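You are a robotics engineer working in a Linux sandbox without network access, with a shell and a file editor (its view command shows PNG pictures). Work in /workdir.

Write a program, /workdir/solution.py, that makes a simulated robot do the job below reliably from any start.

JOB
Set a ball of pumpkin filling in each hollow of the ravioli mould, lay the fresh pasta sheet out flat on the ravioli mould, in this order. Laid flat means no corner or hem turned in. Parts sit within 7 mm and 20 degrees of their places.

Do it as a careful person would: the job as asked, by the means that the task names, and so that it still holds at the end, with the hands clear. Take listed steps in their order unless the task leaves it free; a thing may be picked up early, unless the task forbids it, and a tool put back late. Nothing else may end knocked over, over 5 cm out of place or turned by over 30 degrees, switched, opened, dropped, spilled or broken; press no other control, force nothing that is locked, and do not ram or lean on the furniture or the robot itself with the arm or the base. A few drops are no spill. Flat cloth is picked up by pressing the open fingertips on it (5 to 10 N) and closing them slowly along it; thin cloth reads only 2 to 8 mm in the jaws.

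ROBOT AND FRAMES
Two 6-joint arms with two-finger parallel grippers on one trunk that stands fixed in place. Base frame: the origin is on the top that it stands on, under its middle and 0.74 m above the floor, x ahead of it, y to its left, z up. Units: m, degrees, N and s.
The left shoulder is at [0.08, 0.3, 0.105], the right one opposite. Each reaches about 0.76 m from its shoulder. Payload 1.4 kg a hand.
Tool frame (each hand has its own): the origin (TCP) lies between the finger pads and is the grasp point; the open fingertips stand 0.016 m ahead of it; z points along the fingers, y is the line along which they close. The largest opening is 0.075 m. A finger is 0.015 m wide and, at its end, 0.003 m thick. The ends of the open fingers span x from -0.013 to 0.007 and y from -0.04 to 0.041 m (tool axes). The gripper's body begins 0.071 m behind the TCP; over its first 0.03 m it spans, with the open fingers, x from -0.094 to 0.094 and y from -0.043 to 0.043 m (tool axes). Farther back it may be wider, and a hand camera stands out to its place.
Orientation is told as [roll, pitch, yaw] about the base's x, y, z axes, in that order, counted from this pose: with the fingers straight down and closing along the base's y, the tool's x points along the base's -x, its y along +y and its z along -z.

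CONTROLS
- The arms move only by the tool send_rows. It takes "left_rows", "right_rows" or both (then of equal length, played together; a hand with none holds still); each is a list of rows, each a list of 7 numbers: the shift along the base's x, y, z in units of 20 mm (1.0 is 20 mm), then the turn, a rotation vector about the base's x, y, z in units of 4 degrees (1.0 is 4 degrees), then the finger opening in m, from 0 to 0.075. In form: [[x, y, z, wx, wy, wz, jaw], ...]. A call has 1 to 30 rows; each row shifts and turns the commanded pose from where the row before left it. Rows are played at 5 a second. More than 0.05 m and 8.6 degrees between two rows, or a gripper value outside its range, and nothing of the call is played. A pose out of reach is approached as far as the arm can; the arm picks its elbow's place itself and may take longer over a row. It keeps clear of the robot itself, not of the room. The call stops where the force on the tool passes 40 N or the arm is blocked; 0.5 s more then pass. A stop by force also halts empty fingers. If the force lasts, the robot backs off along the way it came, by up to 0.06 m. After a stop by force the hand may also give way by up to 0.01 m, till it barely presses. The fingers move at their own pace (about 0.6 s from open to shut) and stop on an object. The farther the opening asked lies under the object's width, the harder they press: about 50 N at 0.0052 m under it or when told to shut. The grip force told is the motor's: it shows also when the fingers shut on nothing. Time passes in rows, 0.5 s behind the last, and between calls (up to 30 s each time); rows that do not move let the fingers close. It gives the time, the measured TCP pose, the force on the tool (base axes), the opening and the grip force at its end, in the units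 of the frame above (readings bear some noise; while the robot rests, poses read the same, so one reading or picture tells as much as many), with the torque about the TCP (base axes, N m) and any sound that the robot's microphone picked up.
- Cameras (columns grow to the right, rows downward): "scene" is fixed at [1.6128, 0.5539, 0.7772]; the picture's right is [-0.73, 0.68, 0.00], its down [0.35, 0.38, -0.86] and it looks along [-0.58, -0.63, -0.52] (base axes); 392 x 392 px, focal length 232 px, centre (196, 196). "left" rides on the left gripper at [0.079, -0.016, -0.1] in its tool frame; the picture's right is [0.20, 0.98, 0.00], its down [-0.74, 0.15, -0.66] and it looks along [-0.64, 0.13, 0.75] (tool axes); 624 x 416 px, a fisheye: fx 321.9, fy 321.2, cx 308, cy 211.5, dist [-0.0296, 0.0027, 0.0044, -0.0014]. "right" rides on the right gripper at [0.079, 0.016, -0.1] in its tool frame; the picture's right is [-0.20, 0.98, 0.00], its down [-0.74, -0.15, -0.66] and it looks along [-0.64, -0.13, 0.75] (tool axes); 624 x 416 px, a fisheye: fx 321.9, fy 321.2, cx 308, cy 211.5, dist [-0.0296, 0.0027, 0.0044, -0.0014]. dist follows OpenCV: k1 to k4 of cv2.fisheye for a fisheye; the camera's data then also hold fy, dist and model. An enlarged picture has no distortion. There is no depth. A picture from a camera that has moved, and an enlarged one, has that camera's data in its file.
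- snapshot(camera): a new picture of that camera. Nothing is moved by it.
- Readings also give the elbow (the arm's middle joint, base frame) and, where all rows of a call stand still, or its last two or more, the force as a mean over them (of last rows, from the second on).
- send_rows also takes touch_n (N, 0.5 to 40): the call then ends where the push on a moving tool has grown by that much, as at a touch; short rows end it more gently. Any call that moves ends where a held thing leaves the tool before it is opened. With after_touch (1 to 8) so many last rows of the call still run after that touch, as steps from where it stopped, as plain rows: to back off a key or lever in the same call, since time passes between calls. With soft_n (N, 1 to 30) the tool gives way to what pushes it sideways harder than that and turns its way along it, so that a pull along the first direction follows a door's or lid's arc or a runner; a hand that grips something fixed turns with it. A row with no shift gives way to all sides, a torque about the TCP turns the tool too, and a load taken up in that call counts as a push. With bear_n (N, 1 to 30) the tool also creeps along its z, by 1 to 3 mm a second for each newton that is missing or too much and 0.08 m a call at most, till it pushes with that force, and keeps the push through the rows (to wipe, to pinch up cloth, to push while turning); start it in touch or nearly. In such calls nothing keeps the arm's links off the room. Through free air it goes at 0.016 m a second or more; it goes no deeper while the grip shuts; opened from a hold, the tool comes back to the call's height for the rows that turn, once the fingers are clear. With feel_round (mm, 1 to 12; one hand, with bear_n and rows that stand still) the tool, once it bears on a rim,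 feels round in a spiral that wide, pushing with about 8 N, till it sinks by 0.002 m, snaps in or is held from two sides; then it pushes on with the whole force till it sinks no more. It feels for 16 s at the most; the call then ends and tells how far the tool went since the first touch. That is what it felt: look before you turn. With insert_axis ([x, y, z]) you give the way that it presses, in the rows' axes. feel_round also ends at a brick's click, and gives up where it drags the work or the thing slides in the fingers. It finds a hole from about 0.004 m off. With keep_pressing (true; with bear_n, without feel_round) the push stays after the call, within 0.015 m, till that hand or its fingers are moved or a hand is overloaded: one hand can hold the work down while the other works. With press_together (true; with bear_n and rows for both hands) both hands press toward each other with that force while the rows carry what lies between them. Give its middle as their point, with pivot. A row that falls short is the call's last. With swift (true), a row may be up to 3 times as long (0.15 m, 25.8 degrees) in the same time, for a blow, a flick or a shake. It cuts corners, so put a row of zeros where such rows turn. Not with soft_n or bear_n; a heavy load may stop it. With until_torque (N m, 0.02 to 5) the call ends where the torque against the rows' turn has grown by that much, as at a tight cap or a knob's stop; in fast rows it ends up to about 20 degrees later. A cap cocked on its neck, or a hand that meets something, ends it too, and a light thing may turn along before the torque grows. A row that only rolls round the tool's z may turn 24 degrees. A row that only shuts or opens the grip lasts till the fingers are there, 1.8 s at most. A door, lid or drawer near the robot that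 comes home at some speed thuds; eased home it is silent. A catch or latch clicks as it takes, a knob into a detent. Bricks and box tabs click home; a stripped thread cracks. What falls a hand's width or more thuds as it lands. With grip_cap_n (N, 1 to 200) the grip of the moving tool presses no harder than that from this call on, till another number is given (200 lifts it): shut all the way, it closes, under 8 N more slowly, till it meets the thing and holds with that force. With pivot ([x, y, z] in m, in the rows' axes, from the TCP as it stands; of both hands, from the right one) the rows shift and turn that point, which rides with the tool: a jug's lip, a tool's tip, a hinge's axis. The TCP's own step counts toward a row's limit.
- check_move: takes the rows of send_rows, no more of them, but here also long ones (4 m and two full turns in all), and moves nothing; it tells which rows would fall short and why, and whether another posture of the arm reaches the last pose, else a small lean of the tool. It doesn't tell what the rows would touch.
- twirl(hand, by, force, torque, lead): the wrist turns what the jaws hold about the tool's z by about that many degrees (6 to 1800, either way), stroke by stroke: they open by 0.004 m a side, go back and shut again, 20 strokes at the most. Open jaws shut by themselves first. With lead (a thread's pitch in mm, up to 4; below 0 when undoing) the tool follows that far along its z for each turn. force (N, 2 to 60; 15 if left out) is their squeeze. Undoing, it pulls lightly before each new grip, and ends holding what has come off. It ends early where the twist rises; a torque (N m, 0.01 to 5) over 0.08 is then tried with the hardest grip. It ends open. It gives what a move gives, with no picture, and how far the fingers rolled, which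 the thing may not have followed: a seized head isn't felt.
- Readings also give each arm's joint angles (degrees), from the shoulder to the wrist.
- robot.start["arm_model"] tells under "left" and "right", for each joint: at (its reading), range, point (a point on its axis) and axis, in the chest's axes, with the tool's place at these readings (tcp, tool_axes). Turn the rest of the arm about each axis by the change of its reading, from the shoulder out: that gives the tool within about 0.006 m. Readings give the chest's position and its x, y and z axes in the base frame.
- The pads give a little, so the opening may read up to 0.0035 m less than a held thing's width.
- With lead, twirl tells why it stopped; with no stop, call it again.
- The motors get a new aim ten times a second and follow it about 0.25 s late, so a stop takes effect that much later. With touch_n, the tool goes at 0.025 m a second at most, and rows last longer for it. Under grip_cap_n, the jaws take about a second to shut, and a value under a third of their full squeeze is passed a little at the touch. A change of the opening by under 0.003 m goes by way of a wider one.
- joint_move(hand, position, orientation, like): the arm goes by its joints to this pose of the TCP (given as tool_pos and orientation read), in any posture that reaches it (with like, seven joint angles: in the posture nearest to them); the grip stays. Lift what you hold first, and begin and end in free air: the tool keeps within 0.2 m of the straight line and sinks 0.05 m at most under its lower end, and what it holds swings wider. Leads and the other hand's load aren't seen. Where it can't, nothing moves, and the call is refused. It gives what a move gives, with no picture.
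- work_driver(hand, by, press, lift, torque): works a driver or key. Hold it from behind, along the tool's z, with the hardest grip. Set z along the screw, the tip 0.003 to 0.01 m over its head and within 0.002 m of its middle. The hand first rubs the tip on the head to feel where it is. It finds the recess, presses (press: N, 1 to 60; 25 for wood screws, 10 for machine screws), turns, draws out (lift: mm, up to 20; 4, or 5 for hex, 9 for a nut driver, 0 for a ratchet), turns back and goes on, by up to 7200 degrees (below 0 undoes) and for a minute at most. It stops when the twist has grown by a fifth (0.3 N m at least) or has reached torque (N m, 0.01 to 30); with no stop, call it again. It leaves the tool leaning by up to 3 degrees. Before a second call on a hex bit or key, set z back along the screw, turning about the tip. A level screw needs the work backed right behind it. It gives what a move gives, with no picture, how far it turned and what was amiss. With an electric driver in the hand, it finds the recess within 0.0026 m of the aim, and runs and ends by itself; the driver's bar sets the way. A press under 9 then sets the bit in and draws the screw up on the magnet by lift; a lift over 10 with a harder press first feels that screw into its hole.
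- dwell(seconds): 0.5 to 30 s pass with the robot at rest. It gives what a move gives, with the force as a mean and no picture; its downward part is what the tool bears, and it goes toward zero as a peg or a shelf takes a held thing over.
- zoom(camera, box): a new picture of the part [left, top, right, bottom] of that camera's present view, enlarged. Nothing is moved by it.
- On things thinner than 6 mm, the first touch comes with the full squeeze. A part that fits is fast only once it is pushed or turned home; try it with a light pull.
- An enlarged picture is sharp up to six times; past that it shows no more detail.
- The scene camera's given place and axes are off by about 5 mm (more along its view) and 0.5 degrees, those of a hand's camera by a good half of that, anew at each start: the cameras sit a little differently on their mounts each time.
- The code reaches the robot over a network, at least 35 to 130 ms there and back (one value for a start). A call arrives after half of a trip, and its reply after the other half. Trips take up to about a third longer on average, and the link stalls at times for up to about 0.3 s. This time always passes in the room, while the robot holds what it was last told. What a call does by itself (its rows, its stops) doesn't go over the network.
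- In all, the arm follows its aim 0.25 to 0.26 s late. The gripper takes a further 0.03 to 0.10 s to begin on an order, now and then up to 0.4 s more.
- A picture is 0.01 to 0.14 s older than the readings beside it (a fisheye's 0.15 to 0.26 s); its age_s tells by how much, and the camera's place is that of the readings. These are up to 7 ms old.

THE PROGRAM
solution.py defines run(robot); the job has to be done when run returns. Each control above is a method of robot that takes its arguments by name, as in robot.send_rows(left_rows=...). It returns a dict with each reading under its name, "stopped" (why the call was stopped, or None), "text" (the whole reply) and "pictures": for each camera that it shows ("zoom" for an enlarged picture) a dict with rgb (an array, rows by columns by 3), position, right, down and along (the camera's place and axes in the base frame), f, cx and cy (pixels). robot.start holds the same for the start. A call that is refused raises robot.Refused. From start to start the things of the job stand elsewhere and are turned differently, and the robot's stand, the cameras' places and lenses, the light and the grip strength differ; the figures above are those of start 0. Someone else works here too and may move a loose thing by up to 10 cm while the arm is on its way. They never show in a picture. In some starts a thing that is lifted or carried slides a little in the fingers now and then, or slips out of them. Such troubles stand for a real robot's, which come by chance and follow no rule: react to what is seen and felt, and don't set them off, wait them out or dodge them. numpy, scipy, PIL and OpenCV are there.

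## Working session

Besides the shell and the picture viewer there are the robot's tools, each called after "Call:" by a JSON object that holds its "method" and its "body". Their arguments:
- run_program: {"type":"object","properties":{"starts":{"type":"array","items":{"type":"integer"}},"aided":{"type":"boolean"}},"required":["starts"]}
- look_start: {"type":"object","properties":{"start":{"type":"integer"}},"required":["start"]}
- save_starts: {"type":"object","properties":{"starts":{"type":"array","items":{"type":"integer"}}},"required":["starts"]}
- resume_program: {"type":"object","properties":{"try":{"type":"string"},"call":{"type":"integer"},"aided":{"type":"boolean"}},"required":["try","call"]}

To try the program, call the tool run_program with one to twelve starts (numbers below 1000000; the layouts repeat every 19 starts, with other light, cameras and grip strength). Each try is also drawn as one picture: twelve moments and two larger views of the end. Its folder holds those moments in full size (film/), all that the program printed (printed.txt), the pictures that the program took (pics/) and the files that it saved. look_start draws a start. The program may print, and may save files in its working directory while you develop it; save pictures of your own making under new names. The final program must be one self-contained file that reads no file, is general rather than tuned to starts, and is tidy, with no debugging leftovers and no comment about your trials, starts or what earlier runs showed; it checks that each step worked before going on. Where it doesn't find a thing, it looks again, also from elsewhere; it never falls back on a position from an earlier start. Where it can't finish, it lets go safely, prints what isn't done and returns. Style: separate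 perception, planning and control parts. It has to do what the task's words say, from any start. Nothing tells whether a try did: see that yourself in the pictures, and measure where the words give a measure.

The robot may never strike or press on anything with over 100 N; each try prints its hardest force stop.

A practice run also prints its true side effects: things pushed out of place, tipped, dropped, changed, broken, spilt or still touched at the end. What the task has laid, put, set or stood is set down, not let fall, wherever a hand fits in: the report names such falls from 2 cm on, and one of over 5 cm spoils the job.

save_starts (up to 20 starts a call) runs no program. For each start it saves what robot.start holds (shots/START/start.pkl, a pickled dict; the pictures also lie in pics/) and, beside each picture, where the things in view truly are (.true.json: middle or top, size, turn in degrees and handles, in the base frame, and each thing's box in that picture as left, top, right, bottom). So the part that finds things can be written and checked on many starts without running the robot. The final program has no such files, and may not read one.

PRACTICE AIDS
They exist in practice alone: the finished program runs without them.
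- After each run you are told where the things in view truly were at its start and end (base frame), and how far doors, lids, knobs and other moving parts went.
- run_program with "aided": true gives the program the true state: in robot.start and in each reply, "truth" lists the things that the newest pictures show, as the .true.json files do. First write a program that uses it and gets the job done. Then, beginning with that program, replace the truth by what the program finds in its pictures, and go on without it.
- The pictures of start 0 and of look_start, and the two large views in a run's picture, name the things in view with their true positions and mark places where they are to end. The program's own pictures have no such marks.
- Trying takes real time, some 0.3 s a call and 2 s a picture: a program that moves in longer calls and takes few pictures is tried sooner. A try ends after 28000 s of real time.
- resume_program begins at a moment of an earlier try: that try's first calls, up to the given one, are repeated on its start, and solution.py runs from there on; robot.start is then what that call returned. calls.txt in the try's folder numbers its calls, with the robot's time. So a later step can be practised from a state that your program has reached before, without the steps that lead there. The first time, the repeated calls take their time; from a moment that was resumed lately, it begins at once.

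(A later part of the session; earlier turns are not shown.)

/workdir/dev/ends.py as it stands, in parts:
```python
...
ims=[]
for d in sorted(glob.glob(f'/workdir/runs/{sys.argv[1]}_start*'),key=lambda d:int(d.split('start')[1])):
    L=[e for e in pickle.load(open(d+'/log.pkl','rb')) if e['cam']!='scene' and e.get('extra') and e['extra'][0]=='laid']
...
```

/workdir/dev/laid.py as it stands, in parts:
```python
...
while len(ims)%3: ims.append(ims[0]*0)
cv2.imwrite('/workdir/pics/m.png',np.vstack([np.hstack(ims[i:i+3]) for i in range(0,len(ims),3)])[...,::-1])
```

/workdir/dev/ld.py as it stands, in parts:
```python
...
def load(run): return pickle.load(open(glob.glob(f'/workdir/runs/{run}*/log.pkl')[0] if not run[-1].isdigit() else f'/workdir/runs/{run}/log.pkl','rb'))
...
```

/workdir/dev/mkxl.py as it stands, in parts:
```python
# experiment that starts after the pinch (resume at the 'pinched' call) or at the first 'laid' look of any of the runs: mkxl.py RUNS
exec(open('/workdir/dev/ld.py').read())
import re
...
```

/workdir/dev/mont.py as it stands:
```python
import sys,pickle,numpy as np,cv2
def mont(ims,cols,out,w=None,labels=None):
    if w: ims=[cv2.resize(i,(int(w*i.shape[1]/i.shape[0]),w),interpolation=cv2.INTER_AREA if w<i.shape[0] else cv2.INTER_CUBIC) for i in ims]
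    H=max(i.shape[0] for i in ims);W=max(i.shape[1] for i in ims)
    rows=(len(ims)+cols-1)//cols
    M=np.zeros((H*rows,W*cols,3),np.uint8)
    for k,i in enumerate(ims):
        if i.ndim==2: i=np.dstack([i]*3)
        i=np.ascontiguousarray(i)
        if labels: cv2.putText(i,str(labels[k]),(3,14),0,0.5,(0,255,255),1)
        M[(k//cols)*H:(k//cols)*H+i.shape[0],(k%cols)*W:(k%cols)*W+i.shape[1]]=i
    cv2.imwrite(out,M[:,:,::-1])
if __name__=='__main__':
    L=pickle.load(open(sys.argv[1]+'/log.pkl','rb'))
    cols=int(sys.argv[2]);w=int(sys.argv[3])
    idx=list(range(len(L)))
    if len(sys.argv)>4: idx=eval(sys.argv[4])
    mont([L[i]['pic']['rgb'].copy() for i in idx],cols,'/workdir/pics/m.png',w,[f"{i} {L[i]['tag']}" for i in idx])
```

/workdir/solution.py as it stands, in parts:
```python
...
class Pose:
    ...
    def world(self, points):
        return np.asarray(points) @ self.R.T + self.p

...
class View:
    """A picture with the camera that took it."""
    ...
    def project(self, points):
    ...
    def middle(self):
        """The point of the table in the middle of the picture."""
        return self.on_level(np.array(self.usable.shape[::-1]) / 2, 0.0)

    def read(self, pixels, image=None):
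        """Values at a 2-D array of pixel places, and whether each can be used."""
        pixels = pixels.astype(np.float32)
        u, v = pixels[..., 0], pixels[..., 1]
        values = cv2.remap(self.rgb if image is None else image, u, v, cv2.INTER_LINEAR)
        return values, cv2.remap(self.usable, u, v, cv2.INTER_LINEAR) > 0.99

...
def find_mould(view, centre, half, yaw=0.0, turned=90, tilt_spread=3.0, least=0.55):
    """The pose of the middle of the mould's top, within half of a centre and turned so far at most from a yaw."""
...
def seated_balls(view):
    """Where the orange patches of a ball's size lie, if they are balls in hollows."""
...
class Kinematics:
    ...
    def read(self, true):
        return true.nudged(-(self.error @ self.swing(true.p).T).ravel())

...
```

Call:
{"method": "run_program", "body": {"starts": [138,139,140,141,143,144,145,147,148,151,153,161]}}

```text
start 138: the program ran to its end; ended at 305 s after 258 calls; force stops 0; side effects: none; picture: runs/063_start138/film.png
truly, at the start (base frame, m): ravioli mould middle [0.404, 0.093, 0.013], turned 61.0 degrees; pumpkin filling ball middle [0.252, -0.109, 0.018], turned -121.0 degrees; fresh pasta sheet middle [0.598, 0.286, 0.026], its own corners [[0.577, 0.172, 0.026], [0.704, 0.308, 0.001], [0.618, 0.396, 0.029], [0.497, 0.264, 0.001]], 99% lying open; ravioli mould top [0.404, 0.093, 0.026], turned 61.0 degrees; pasta board middle [0.595, 0.302, 0.014], turned 75.0 degrees; white platter middle [0.177, -0.126, 0.006], turned 42.0 degrees
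truly, at the end (base frame, m): ravioli mould middle [0.404, 0.093, 0.013], turned 61.0 degrees; pumpkin filling ball middle [0.461, 0.133, 0.021], turned 98.0 degrees; pumpkin filling ball middle [0.402, 0.023, 0.021], turned 36.0 degrees; pumpkin filling ball middle [0.433, 0.078, 0.021], turned -91.0 degrees; pumpkin filling ball middle [0.407, 0.162, 0.021], turned 10.0 degrees; pumpkin filling ball middle [0.346, 0.053, 0.021], turned -145.0 degrees; pumpkin filling ball middle [0.378, 0.11, 0.021], turned 78.0 degrees; fresh pasta sheet middle [0.401, 0.093, 0.032], its own corners [[0.415, -0.013, 0.027], [0.505, 0.136, 0.026], [0.396, 0.202, 0.028], [0.302, 0.048, 0.027]], 98% lying open; ravioli mould top [0.404, 0.093, 0.026], turned 61.0 degrees; white platter middle [0.177, -0.126, 0.006], turned 42.0 degrees

start 139: the program ran to its end; ended at 310 s after 260 calls; force stops 0; side effects: none; picture: runs/063_start139/film.png
truly, at the start (base frame, m): ravioli mould middle [0.396, 0.1, 0.013], turned 42.0 degrees; pumpkin filling ball middle [0.171, -0.208, 0.018], turned 57.0 degrees; pumpkin filling ball middle [0.21, -0.15, 0.018], turned 10.0 degrees; pumpkin filling ball middle [0.254, -0.1, 0.018], turned -111.0 degrees; pumpkin filling ball middle [0.115, -0.158, 0.018], turned -44.0 degrees; pumpkin filling ball middle [0.151, -0.107, 0.018], turned -165.0 degrees; pumpkin filling ball middle [0.195, -0.056, 0.018], turned 49.0 degrees; fresh pasta sheet middle [0.598, 0.287, 0.024], its own corners [[0.578, 0.18, 0.001], [0.703, 0.309, 0.001], [0.617, 0.396, 0.029], [0.494, 0.266, 0.001]], 98% lying open; ravioli mould top [0.396, 0.1, 0.026], turned 42.0 degrees; pasta board middle [0.615, 0.334, 0.014], turned 76.0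 degrees; white platter middle [0.183, -0.129, 0.006], turned 52.0 degrees
truly, at the end (base frame, m): ravioli mould middle [0.396, 0.1, 0.013], turned 42.0 degrees; pumpkin filling ball middle [0.464, 0.118, 0.021], turned 111.0 degrees; pumpkin filling ball middle [0.418, 0.076, 0.021], turned 48.0 degrees; pumpkin filling ball middle [0.421, 0.163, 0.021], turned -68.0 degrees; pumpkin filling ball middle [0.376, 0.123, 0.021], turned -117.0 degrees; fresh pasta sheet middle [0.397, 0.099, 0.032], its own corners [[0.36, -0.01, 0.027], [0.511, 0.105, 0.025], [0.43, 0.204, 0.027], [0.288, 0.093, 0.027]], 100% lying open; ravioli mould top [0.396, 0.1, 0.026], turned 42.0 degrees; white platter middle [0.183, -0.129, 0.006], turned 52.0 degrees

start 140: the program ran to its end; ended at 356 s after 311 calls; force stops 0; side effects: none; picture: runs/063_start140/film.png
truly, at the start (base frame, m): ravioli mould middle [0.387, 0.077, 0.013], turned 31.0 degrees; pumpkin filling ball middle [0.255, -0.112, 0.018], turned -121.0 degrees; fresh pasta sheet middle [0.597, 0.287, 0.027], its own corners [[0.577, 0.172, 0.029], [0.703, 0.311, 0.001], [0.617, 0.396, 0.029], [0.488, 0.266, 0.019]], 100% lying open; ravioli mould top [0.387, 0.077, 0.026], turned 31.0 degrees; pasta board middle [0.591, 0.29, 0.014], turned 60.0 degrees; white platter middle [0.18, -0.128, 0.006], turned 42.0 degrees
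truly, at the end (base frame, m): ravioli mould middle [0.387, 0.077, 0.013], turned 31.0 degrees; pumpkin filling ball middle [0.456, 0.081, 0.021], turned 97.0 degrees; pumpkin filling ball middle [0.404, 0.052, 0.021], turned 37.0 degrees; pumpkin filling ball middle [0.425, 0.136, 0.021], turned -82.0 degrees; pumpkin filling ball middle [0.35, 0.019, 0.021], turned -14.0 degrees; pumpkin filling ball middle [0.372, 0.102, 0.021], turned -132.0 degrees; pumpkin filling ball middle [0.318, 0.071, 0.021], turned 70.0 degrees; fresh pasta sheet middle [0.387, 0.077, 0.032], its own corners [[0.335, -0.025, 0.027], [0.501, 0.066, 0.027], [0.436, 0.176, 0.03], [0.281, 0.09, 0.027]], 100% lying open; ravioli mould top [0.387, 0.077, 0.026], turned 31.0 degrees; white platter middle [0.18, -0.128, 0.006], turned 42.0 degrees

start 141: the program ran to its end; ended at 296 s after 302 calls; force stops 0; side effects: none; picture: runs/063_start141/film.png
truly, at the start (base frame, m): ravioli mould middle [0.403, 0.08, 0.013], turned 42.0 degrees; pumpkin filling ball middle [0.253, -0.114, 0.018], turned -118.0 degrees; fresh pasta sheet middle [0.596, 0.287, 0.019], its own corners [[0.571, 0.176, 0.001], [0.706, 0.31, 0.001], [0.619, 0.395, 0.029], [0.488, 0.265, 0.029]], 96% lying open; ravioli mould top [0.403, 0.08, 0.026], turned 42.0 degrees; pasta board middle [0.553, 0.316, 0.014], turned 57.0 degrees; white platter middle [0.179, -0.134, 0.006], turned 44.0 degrees
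truly, at the end (base frame, m): ravioli mould middle [0.403, 0.08, 0.013], turned 42.0 degrees; pumpkin filling ball middle [0.468, 0.098, 0.021], turned 103.0 degrees; pumpkin filling ball middle [0.424, 0.056, 0.021], turned 38.0 degrees; pumpkin filling ball middle [0.378, 0.014, 0.021], turned -94.0 degrees; pumpkin filling ball middle [0.429, 0.143, 0.021], turned 40.0 degrees; pumpkin filling ball middle [0.382, 0.102, 0.021], turned -125.0 degrees; pumpkin filling ball middle [0.334, 0.062, 0.021], turned 70.0 degrees; fresh pasta sheet middle [0.401, 0.077, 0.032], its own corners [[0.372, -0.034, 0.027], [0.515, 0.09, 0.027], [0.43, 0.184, 0.028], [0.291, 0.066, 0.027]], 100% lying open; ravioli mould top [0.403, 0.08, 0.026], turned 42.0 degrees; white platter middle [0.179, -0.134, 0.006], turned 44.0 degrees

start 143: the program ran to its end; ended at 364 s after 308 calls; force stops 0; side effects: none; picture: runs/063_start143/film.png
truly, at the start (base frame, m): ravioli mould middle [0.4, 0.097, 0.013], turned 43.0 degrees; pumpkin filling ball middle [0.264, -0.112, 0.018], turned -113.0 degrees; fresh pasta sheet middle [0.597, 0.287, 0.019], its own corners [[0.572, 0.176, 0.001], [0.707, 0.311, 0.001], [0.619, 0.395, 0.029], [0.489, 0.265, 0.029]], 97% lying open; ravioli mould top [0.4, 0.097, 0.026], turned 43.0 degrees; pasta board middle [0.567, 0.333, 0.014], turned 50.0 degrees; white platter middle [0.192, -0.138, 0.006], turned 49.0 degrees
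truly, at the end (base frame, m): ravioli mould middle [0.4, 0.097, 0.013], turned 43.0 degrees; pumpkin filling ball middle [0.466, 0.117, 0.021], turned 108.0 degrees; pumpkin filling ball middle [0.422, 0.075, 0.021], turned 45.0 degrees; pumpkin filling ball middle [0.377, 0.031, 0.021], turned -89.0 degrees; pumpkin filling ball middle [0.424, 0.163, 0.021], turned 15.0 degrees; pumpkin filling ball middle [0.331, 0.077, 0.021], turned -132.0 degrees; pumpkin filling ball middle [0.379, 0.12, 0.021], turned 76.0 degrees; fresh pasta sheet middle [0.397, 0.096, 0.032], its own corners [[0.371, -0.014, 0.027], [0.51, 0.11, 0.027], [0.423, 0.203, 0.029], [0.288, 0.082, 0.027]], 100% lying open; ravioli mould top [0.4, 0.097, 0.026], turned 43.0 degrees; white platter middle [0.192, -0.138, 0.006], turned 49.0 degrees

start 144: the program ran to its end; ended at 380 s after 329 calls; force stops 0; side effects: none; picture: runs/063_start144/film.png
truly, at the start (base frame, m): ravioli mould middle [0.371, 0.086, 0.013], turned 33.0 degrees; pumpkin filling ball middle [0.253, -0.102, 0.018], turned -117.0 degrees; fresh pasta sheet middle [0.596, 0.288, 0.023], its own corners [[0.571, 0.178, 0.001], [0.705, 0.313, 0.001], [0.617, 0.396, 0.029], [0.487, 0.266, 0.026]], 99% lying open; ravioli mould top [0.371, 0.086, 0.026], turned 33.0 degrees; pasta board middle [0.597, 0.33, 0.014], turned 45.0 degrees; white platter middle [0.179, -0.124, 0.006], turned 46.0 degrees
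truly, at the end (base frame, m): ravioli mould middle [0.371, 0.086, 0.013], turned 33.0 degrees; pumpkin filling ball middle [0.438, 0.095, 0.021], turned 103.0 degrees; pumpkin filling ball middle [0.388, 0.059, 0.021], turned 37.0 degrees; pumpkin filling ball middle [0.408, 0.146, 0.021], turned 9.0 degrees; pumpkin filling ball middle [0.355, 0.111, 0.021], turned -128.0 degrees; pumpkin filling ball middle [0.302, 0.079, 0.021], turned 67.0 degrees; fresh pasta sheet middle [0.372, 0.086, 0.032], its own corners [[0.331, -0.011, 0.026], [0.485, 0.085, 0.027], [0.41, 0.189, 0.027], [0.264, 0.087, 0.027]], 100% lying open; ravioli mould top [0.371, 0.086, 0.026], turned 33.0 degrees

start 145: the program ran to its end; ended at 325 s after 280 calls; force stops 0; side effects: none; picture: runs/063_start145/film.png
truly, at the start (base frame, m): ravioli mould middle [0.38, 0.093, 0.013], turned 32.0 degrees; pumpkin filling ball middle [0.25, -0.099, 0.018], turned -114.0 degrees; fresh pasta sheet middle [0.597, 0.287, 0.016], its own corners [[0.576, 0.177, 0.001], [0.71, 0.312, 0.007], [0.617, 0.393, 0.029], [0.487, 0.266, 0.022]], 96% lying open; ravioli mould top [0.38, 0.093, 0.026], turned 32.0 degrees; pasta board middle [0.578, 0.351, 0.014], turned 18.0 degrees; white platter middle [0.177, -0.124, 0.006], turned 49.0 degrees
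truly, at the end (base frame, m): ravioli mould middle [0.38, 0.093, 0.013], turned 32.0 degrees; pumpkin filling ball middle [0.449, 0.099, 0.021], turned 106.0 degrees; pumpkin filling ball middle [0.398, 0.066, 0.021], turned 44.0 degrees; pumpkin filling ball middle [0.418, 0.151, 0.021], turned -72.0 degrees; pumpkin filling ball middle [0.344, 0.033, 0.021], turned -37.0 degrees; pumpkin filling ball middle [0.365, 0.12, 0.021], turned -120.0 degrees; pumpkin filling ball middle [0.311, 0.087, 0.021], turned 74.0 degrees; fresh pasta sheet middle [0.38, 0.091, 0.032], its own corners [[0.332, -0.012, 0.027], [0.494, 0.084, 0.027], [0.425, 0.192, 0.029], [0.272, 0.1, 0.027]], 100% lying open; ravioli mould top [0.38, 0.093, 0.026], turned 32.0 degrees

start 147: the program ran to its end; ended at 357 s after 307 calls; force stops 0; side effects: none; picture: runs/063_start147/film.png
truly, at the start (base frame, m): ravioli mould middle [0.192, 0.179, 0.013], turned -86.0 degrees; pumpkin filling ball middle [0.091, 0.585, 0.018], turned -84.0 degrees; pumpkin filling ball middle [0.096, 0.514, 0.018], turned -132.0 degrees; pumpkin filling ball middle [0.092, 0.448, 0.018], turned 108.0 degrees; pumpkin filling ball middle [0.167, 0.58, 0.018], turned 174.0 degrees; pumpkin filling ball middle [0.169, 0.517, 0.018], turned 53.0 degrees; pumpkin filling ball middle [0.166, 0.45, 0.018], turned -93.0 degrees; fresh pasta sheet middle [0.131, -0.075, 0.018], its own corners [[0.069, 0.02, 0.001], [0.071, -0.17, 0.001], [0.192, -0.166, 0.029], [0.191, 0.014, 0.015]], 97% lying open; ravioli mould top [0.192, 0.179, 0.026], turned -86.0 degrees; pasta board middle [0.187, -0.12, 0.014], turned -88.0 degrees; white platter middle [0.13, 0.515, 0.006], turned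 -90.0 degrees
truly, at the end (base frame, m): ravioli mould middle [0.192, 0.179, 0.013], turned -86.0 degrees; pumpkin filling ball middle [0.219, 0.244, 0.021], turned 155.0 degrees; pumpkin filling ball middle [0.16, 0.239, 0.021], turned -5.0 degrees; pumpkin filling ball middle [0.227, 0.119, 0.021], turned 56.0 degrees; pumpkin filling ball middle [0.222, 0.182, 0.021], turned -48.0 degrees; pumpkin filling ball middle [0.16, 0.178, 0.021], turned -170.0 degrees; fresh pasta sheet middle [0.189, 0.179, 0.032], its own corners [[0.112, 0.261, 0.026], [0.136, 0.079, 0.027], [0.263, 0.097, 0.027], [0.24, 0.276, 0.027]], 100% lying open; ravioli mould top [0.192, 0.179, 0.026], turned -86.0 degrees; white platter middle [0.13, 0.515, 0.006], turned -90.0 degrees

start 148: the program ran to its end; ended at 418 s after 359 calls; force stops 0; side effects: none; picture: runs/063_start148/film.png
truly, at the start (base frame, m): ravioli mould middle [0.395, 0.079, 0.013], turned 60.0 degrees; pumpkin filling ball middle [0.164, -0.217, 0.018], turned 50.0 degrees; pumpkin filling ball middle [0.211, -0.164, 0.018], turned 3.0 degrees; pumpkin filling ball middle [0.261, -0.12, 0.018], turned -118.0 degrees; pumpkin filling ball middle [0.115, -0.16, 0.018], turned -51.0 degrees; pumpkin filling ball middle [0.158, -0.114, 0.018], turned -172.0 degrees; pumpkin filling ball middle [0.207, -0.07, 0.018], turned 42.0 degrees; fresh pasta sheet middle [0.597, 0.287, 0.021], its own corners [[0.573, 0.177, 0.001], [0.707, 0.313, 0.002], [0.618, 0.395, 0.029], [0.489, 0.265, 0.022]], 96% lying open; ravioli mould top [0.395, 0.079, 0.026], turned 60.0 degrees; pasta board middle [0.599, 0.339, 0.014], turned 36.0 degrees; white platter middle [0.187, -0.141, 0.006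], turned 45.0 degrees
truly, at the end (base frame, m): ravioli mould middle [0.395, 0.079, 0.013], turned 60.0 degrees; pumpkin filling ball middle [0.451, 0.118, 0.021], turned 98.0 degrees; pumpkin filling ball middle [0.391, 0.01, 0.021], turned 35.0 degrees; pumpkin filling ball middle [0.422, 0.063, 0.021], turned -87.0 degrees; pumpkin filling ball middle [0.335, 0.04, 0.021], turned -143.0 degrees; fresh pasta sheet middle [0.393, 0.079, 0.032], its own corners [[0.4, -0.036, 0.027], [0.498, 0.125, 0.027], [0.388, 0.189, 0.027], [0.292, 0.034, 0.027]], 100% lying open; ravioli mould top [0.395, 0.079, 0.026], turned 60.0 degrees; white platter middle [0.187, -0.141, 0.006], turned 45.0 degrees

start 151: the program ran to its end; ended at 436 s after 510 calls; force stops 0; side effects: none; picture: runs/063_start151/film.png
truly, at the start (base frame, m): ravioli mould middle [0.409, 0.084, 0.013], turned 26.0 degrees; pumpkin filling ball middle [0.156, -0.214, 0.018], turned 45.0 degrees; pumpkin filling ball middle [0.208, -0.165, 0.018], turned -3.0 degrees; pumpkin filling ball middle [0.261, -0.126, 0.018], turned -123.0 degrees; pumpkin filling ball middle [0.112, -0.153, 0.018], turned -56.0 degrees; pumpkin filling ball middle [0.159, -0.111, 0.018], turned -177.0 degrees; pumpkin filling ball middle [0.213, -0.071, 0.018], turned 37.0 degrees; fresh pasta sheet middle [0.598, 0.286, 0.026], its own corners [[0.577, 0.175, 0.017], [0.707, 0.308, 0.013], [0.617, 0.396, 0.029], [0.494, 0.265, 0.001]], 99% lying open; ravioli mould top [0.409, 0.084, 0.026], turned 26.0 degrees; pasta board middle [0.619, 0.306, 0.014], turned 68.0 degrees; white platter middle [0.186, -0.14, 0.006], turned 39.0 degrees
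truly, at the end (base frame, m): ravioli mould middle [0.409, 0.084, 0.013], turned 26.0 degrees; pumpkin filling ball middle [0.477, 0.083, 0.021], turned 127.0 degrees; pumpkin filling ball middle [0.422, 0.055, 0.021], turned 38.0 degrees; pumpkin filling ball middle [0.452, 0.139, 0.021], turned -79.0 degrees; pumpkin filling ball middle [0.394, 0.112, 0.021], turned -131.0 degrees; pumpkin filling ball middle [0.342, 0.086, 0.021], turned 68.0 degrees; fresh pasta sheet middle [0.411, 0.084, 0.032], its own corners [[0.346, -0.011, 0.027], [0.522, 0.059, 0.026], [0.472, 0.176, 0.027], [0.303, 0.108, 0.027]], 100% lying open; ravioli mould top [0.409, 0.084, 0.026], turned 26.0 degrees; white platter middle [0.186, -0.14, 0.006], turned 39.0 degrees

start 153: the program ran to its end; ended at 358 s after 329 calls; force stops 0; side effects: none; picture: runs/063_start153/film.png
truly, at the start (base frame, m): ravioli mould middle [0.206, 0.22, 0.013], turned -95.0 degrees; pumpkin filling ball middle [0.104, 0.591, 0.018], turned -90.0 degrees; pumpkin filling ball middle [0.102, 0.52, 0.018], turned -137.0 degrees; pumpkin filling ball middle [0.092, 0.455, 0.018], turned 102.0 degrees; pumpkin filling ball middle [0.178, 0.579, 0.018], turned 169.0 degrees; pumpkin filling ball middle [0.175, 0.516, 0.018], turned 48.0 degrees; pumpkin filling ball middle [0.165, 0.45, 0.018], turned -98.0 degrees; fresh pasta sheet middle [0.131, -0.076, 0.016], its own corners [[0.069, 0.018, 0.001], [0.07, -0.172, 0.001], [0.191, -0.166, 0.029], [0.191, 0.018, 0.032]], 95% lying open; ravioli mould top [0.206, 0.22, 0.026], turned -95.0 degrees; pasta board middle [0.187, -0.112, 0.014], turned -109.0 degrees; white platter middle [0.136, 0.518, 0.006], turned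 -95.0 degrees
truly, at the end (base frame, m): ravioli mould middle [0.206, 0.22, 0.013], turned -95.0 degrees; pumpkin filling ball middle [0.236, 0.219, 0.021], turned 161.0 degrees; pumpkin filling ball middle [0.169, 0.162, 0.021], turned 87.0 degrees; pumpkin filling ball middle [0.175, 0.224, 0.021], turned -9.0 degrees; pumpkin filling ball middle [0.23, 0.157, 0.021], turned 58.0 degrees; pumpkin filling ball middle [0.244, 0.282, 0.021], turned -26.0 degrees; pumpkin filling ball middle [0.18, 0.285, 0.021], turned -123.0 degrees; fresh pasta sheet middle [0.204, 0.222, 0.032], its own corners [[0.151, 0.323, 0.027], [0.128, 0.136, 0.026], [0.255, 0.124, 0.029], [0.277, 0.303, 0.027]], 100% lying open; ravioli mould top [0.206, 0.22, 0.026], turned -95.0 degrees; white platter middle [0.136, 0.518, 0.006], turned -95.0 degrees; gift board middle [0.26, 0.57, -0.241], turned -90.0 degrees; pasta board middle [0.187, -0.112, 0.014], turned -109.0 degrees

start 161: the program ran to its end; ended at 336 s after 328 calls; force stops 0; side effects: none; picture: runs/063_start161/film.png
truly, at the start (base frame, m): ravioli mould middle [0.213, 0.207, 0.013], turned -80.0 degrees; pumpkin filling ball middle [0.09, 0.589, 0.018], turned -87.0 degrees; pumpkin filling ball middle [0.092, 0.518, 0.018], turned -134.0 degrees; pumpkin filling ball middle [0.085, 0.453, 0.018], turned 105.0 degrees; pumpkin filling ball middle [0.165, 0.581, 0.018], turned 172.0 degrees; pumpkin filling ball middle [0.165, 0.518, 0.018], turned 51.0 degrees; pumpkin filling ball middle [0.159, 0.452, 0.018], turned -95.0 degrees; fresh pasta sheet middle [0.131, -0.075, 0.023], its own corners [[0.07, 0.02, 0.001], [0.072, -0.17, 0.003], [0.193, -0.166, 0.029], [0.193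, 0.018, 0.029]], 99% lying open; ravioli mould top [0.213, 0.207, 0.026], turned -80.0 degrees; pasta board middle [0.162, -0.072, 0.014], turned -94.0 degrees; white platter middle [0.126, 0.518, 0.006], turned -92.0 degrees
truly, at the end (base frame, m): ravioli mould middle [0.212, 0.207, 0.013], turned -80.0 degrees; pumpkin filling ball middle [0.233, 0.273, 0.021], turned 136.0 degrees; pumpkin filling ball middle [0.168, 0.265, 0.021], turned 12.0 degrees; pumpkin filling ball middle [0.255, 0.153, 0.021], turned 67.0 degrees; pumpkin filling ball middle [0.243, 0.213, 0.021], turned -38.0 degrees; fresh pasta sheet middle [0.209, 0.206, 0.032], its own corners [[0.125, 0.28, 0.026], [0.169, 0.1, 0.027], [0.292, 0.133, 0.028], [0.248, 0.309, 0.027]], 100% lying open; ravioli mould top [0.212, 0.207, 0.026], turned -80.0 degrees; white platter middle [0.126, 0.518, 0.006], turned -92.0 degrees
```

```bash
cd /workdir && ls runs/063_start138 runs/063_start138/pics | tail -8; ls runs/063_start138/pics | wc -l; cat runs/063_*/printed.txt | head; python3 - <<'E'
import json,glob
f=sorted(glob.glob('runs/063_start138/pics/*.json'))[-1];print(f,str(json.load(open(f)))[:500])
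E
```

```text
246_left.json
246_left.png
257_left.json
257_left.png
273_left.json
273_left.png
289_left.json
289_left.png
102
runs/063_start138/pics/289_left.json {'position': [0.2862, 0.1575, 0.2325], 'right': [0.3274, 0.9442, -0.0371], 'down': [0.6938, -0.2135, 0.6877], 'along': [0.6414, -0.2509, -0.7251], 'f': 321.9, 'cx': 308.0, 'cy': 211.5, 'fy': 321.2, 'dist': [-0.0296, 0.0027, 0.0044, -0.0014], 'model': 'fisheye', 'age_s': 0.179}
```

```bash
cd /workdir && cat > dev/endviews.py <<'E'
# for final (log-less) runs: the last view of the laid sheet, and the last view before it that shows six seated balls
exec(open('/workdir/dev/ld.py').read())
from PIL import Image
def pic(f):
    d=json.load(open(f));d['rgb']=np.array(Image.open(f[:-5]+'.png').convert('RGB'));return d
rows=[]
for run in sorted(glob.glob(f'/workdir/runs/{sys.argv[1]}_start*')):
    fs=sorted(f for f in glob.glob(run+'/pics/*.json') if f.endswith(('left.json','right.json')))
    last=View(pic(fs[-1]));best=None
    for f in fs[::-1]:
        v=View(pic(f))
        if np.linalg.norm(v.camera.p-last.camera.p)<0.02 and len(seated_balls(v))>=5:
            m=find_mould(v,v.middle(),0.2)
            if m is not None: best=v,m;break
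    if best is None: print(run,'no reference');continue
    v,m=best;x,y=np.meshgrid(np.arange(-0.12,0.12,0.00075),np.arange(0.09,-0.09,-0.00075));P=np.dstack([x,y,0*x+0.002]);o=[]
    for w in (v,last):
        im=w.read(w.project(m.world(P)))[0];o.append(np.clip((im-0.35*np.median(im,(0,1)))*190/np.median(im[...,0])/0.65,0,255).astype(np.uint8).copy())
    cv2.putText(o[0],run.split('start')[1],(4,16),0,0.6,(255,0,0),2);rows.append(np.hstack(o))
while len(rows)%2: rows.append(rows[0]*0)
cv2.imwrite('/workdir/pics/m.png',np.vstack([np.hstack(rows[i:i+2]) for i in range(0,len(rows),2)])[...,::-1])
E
python3 dev/endviews.py 063; cmp solution.py dev/final_v1.py
```

```text
(no output)
```

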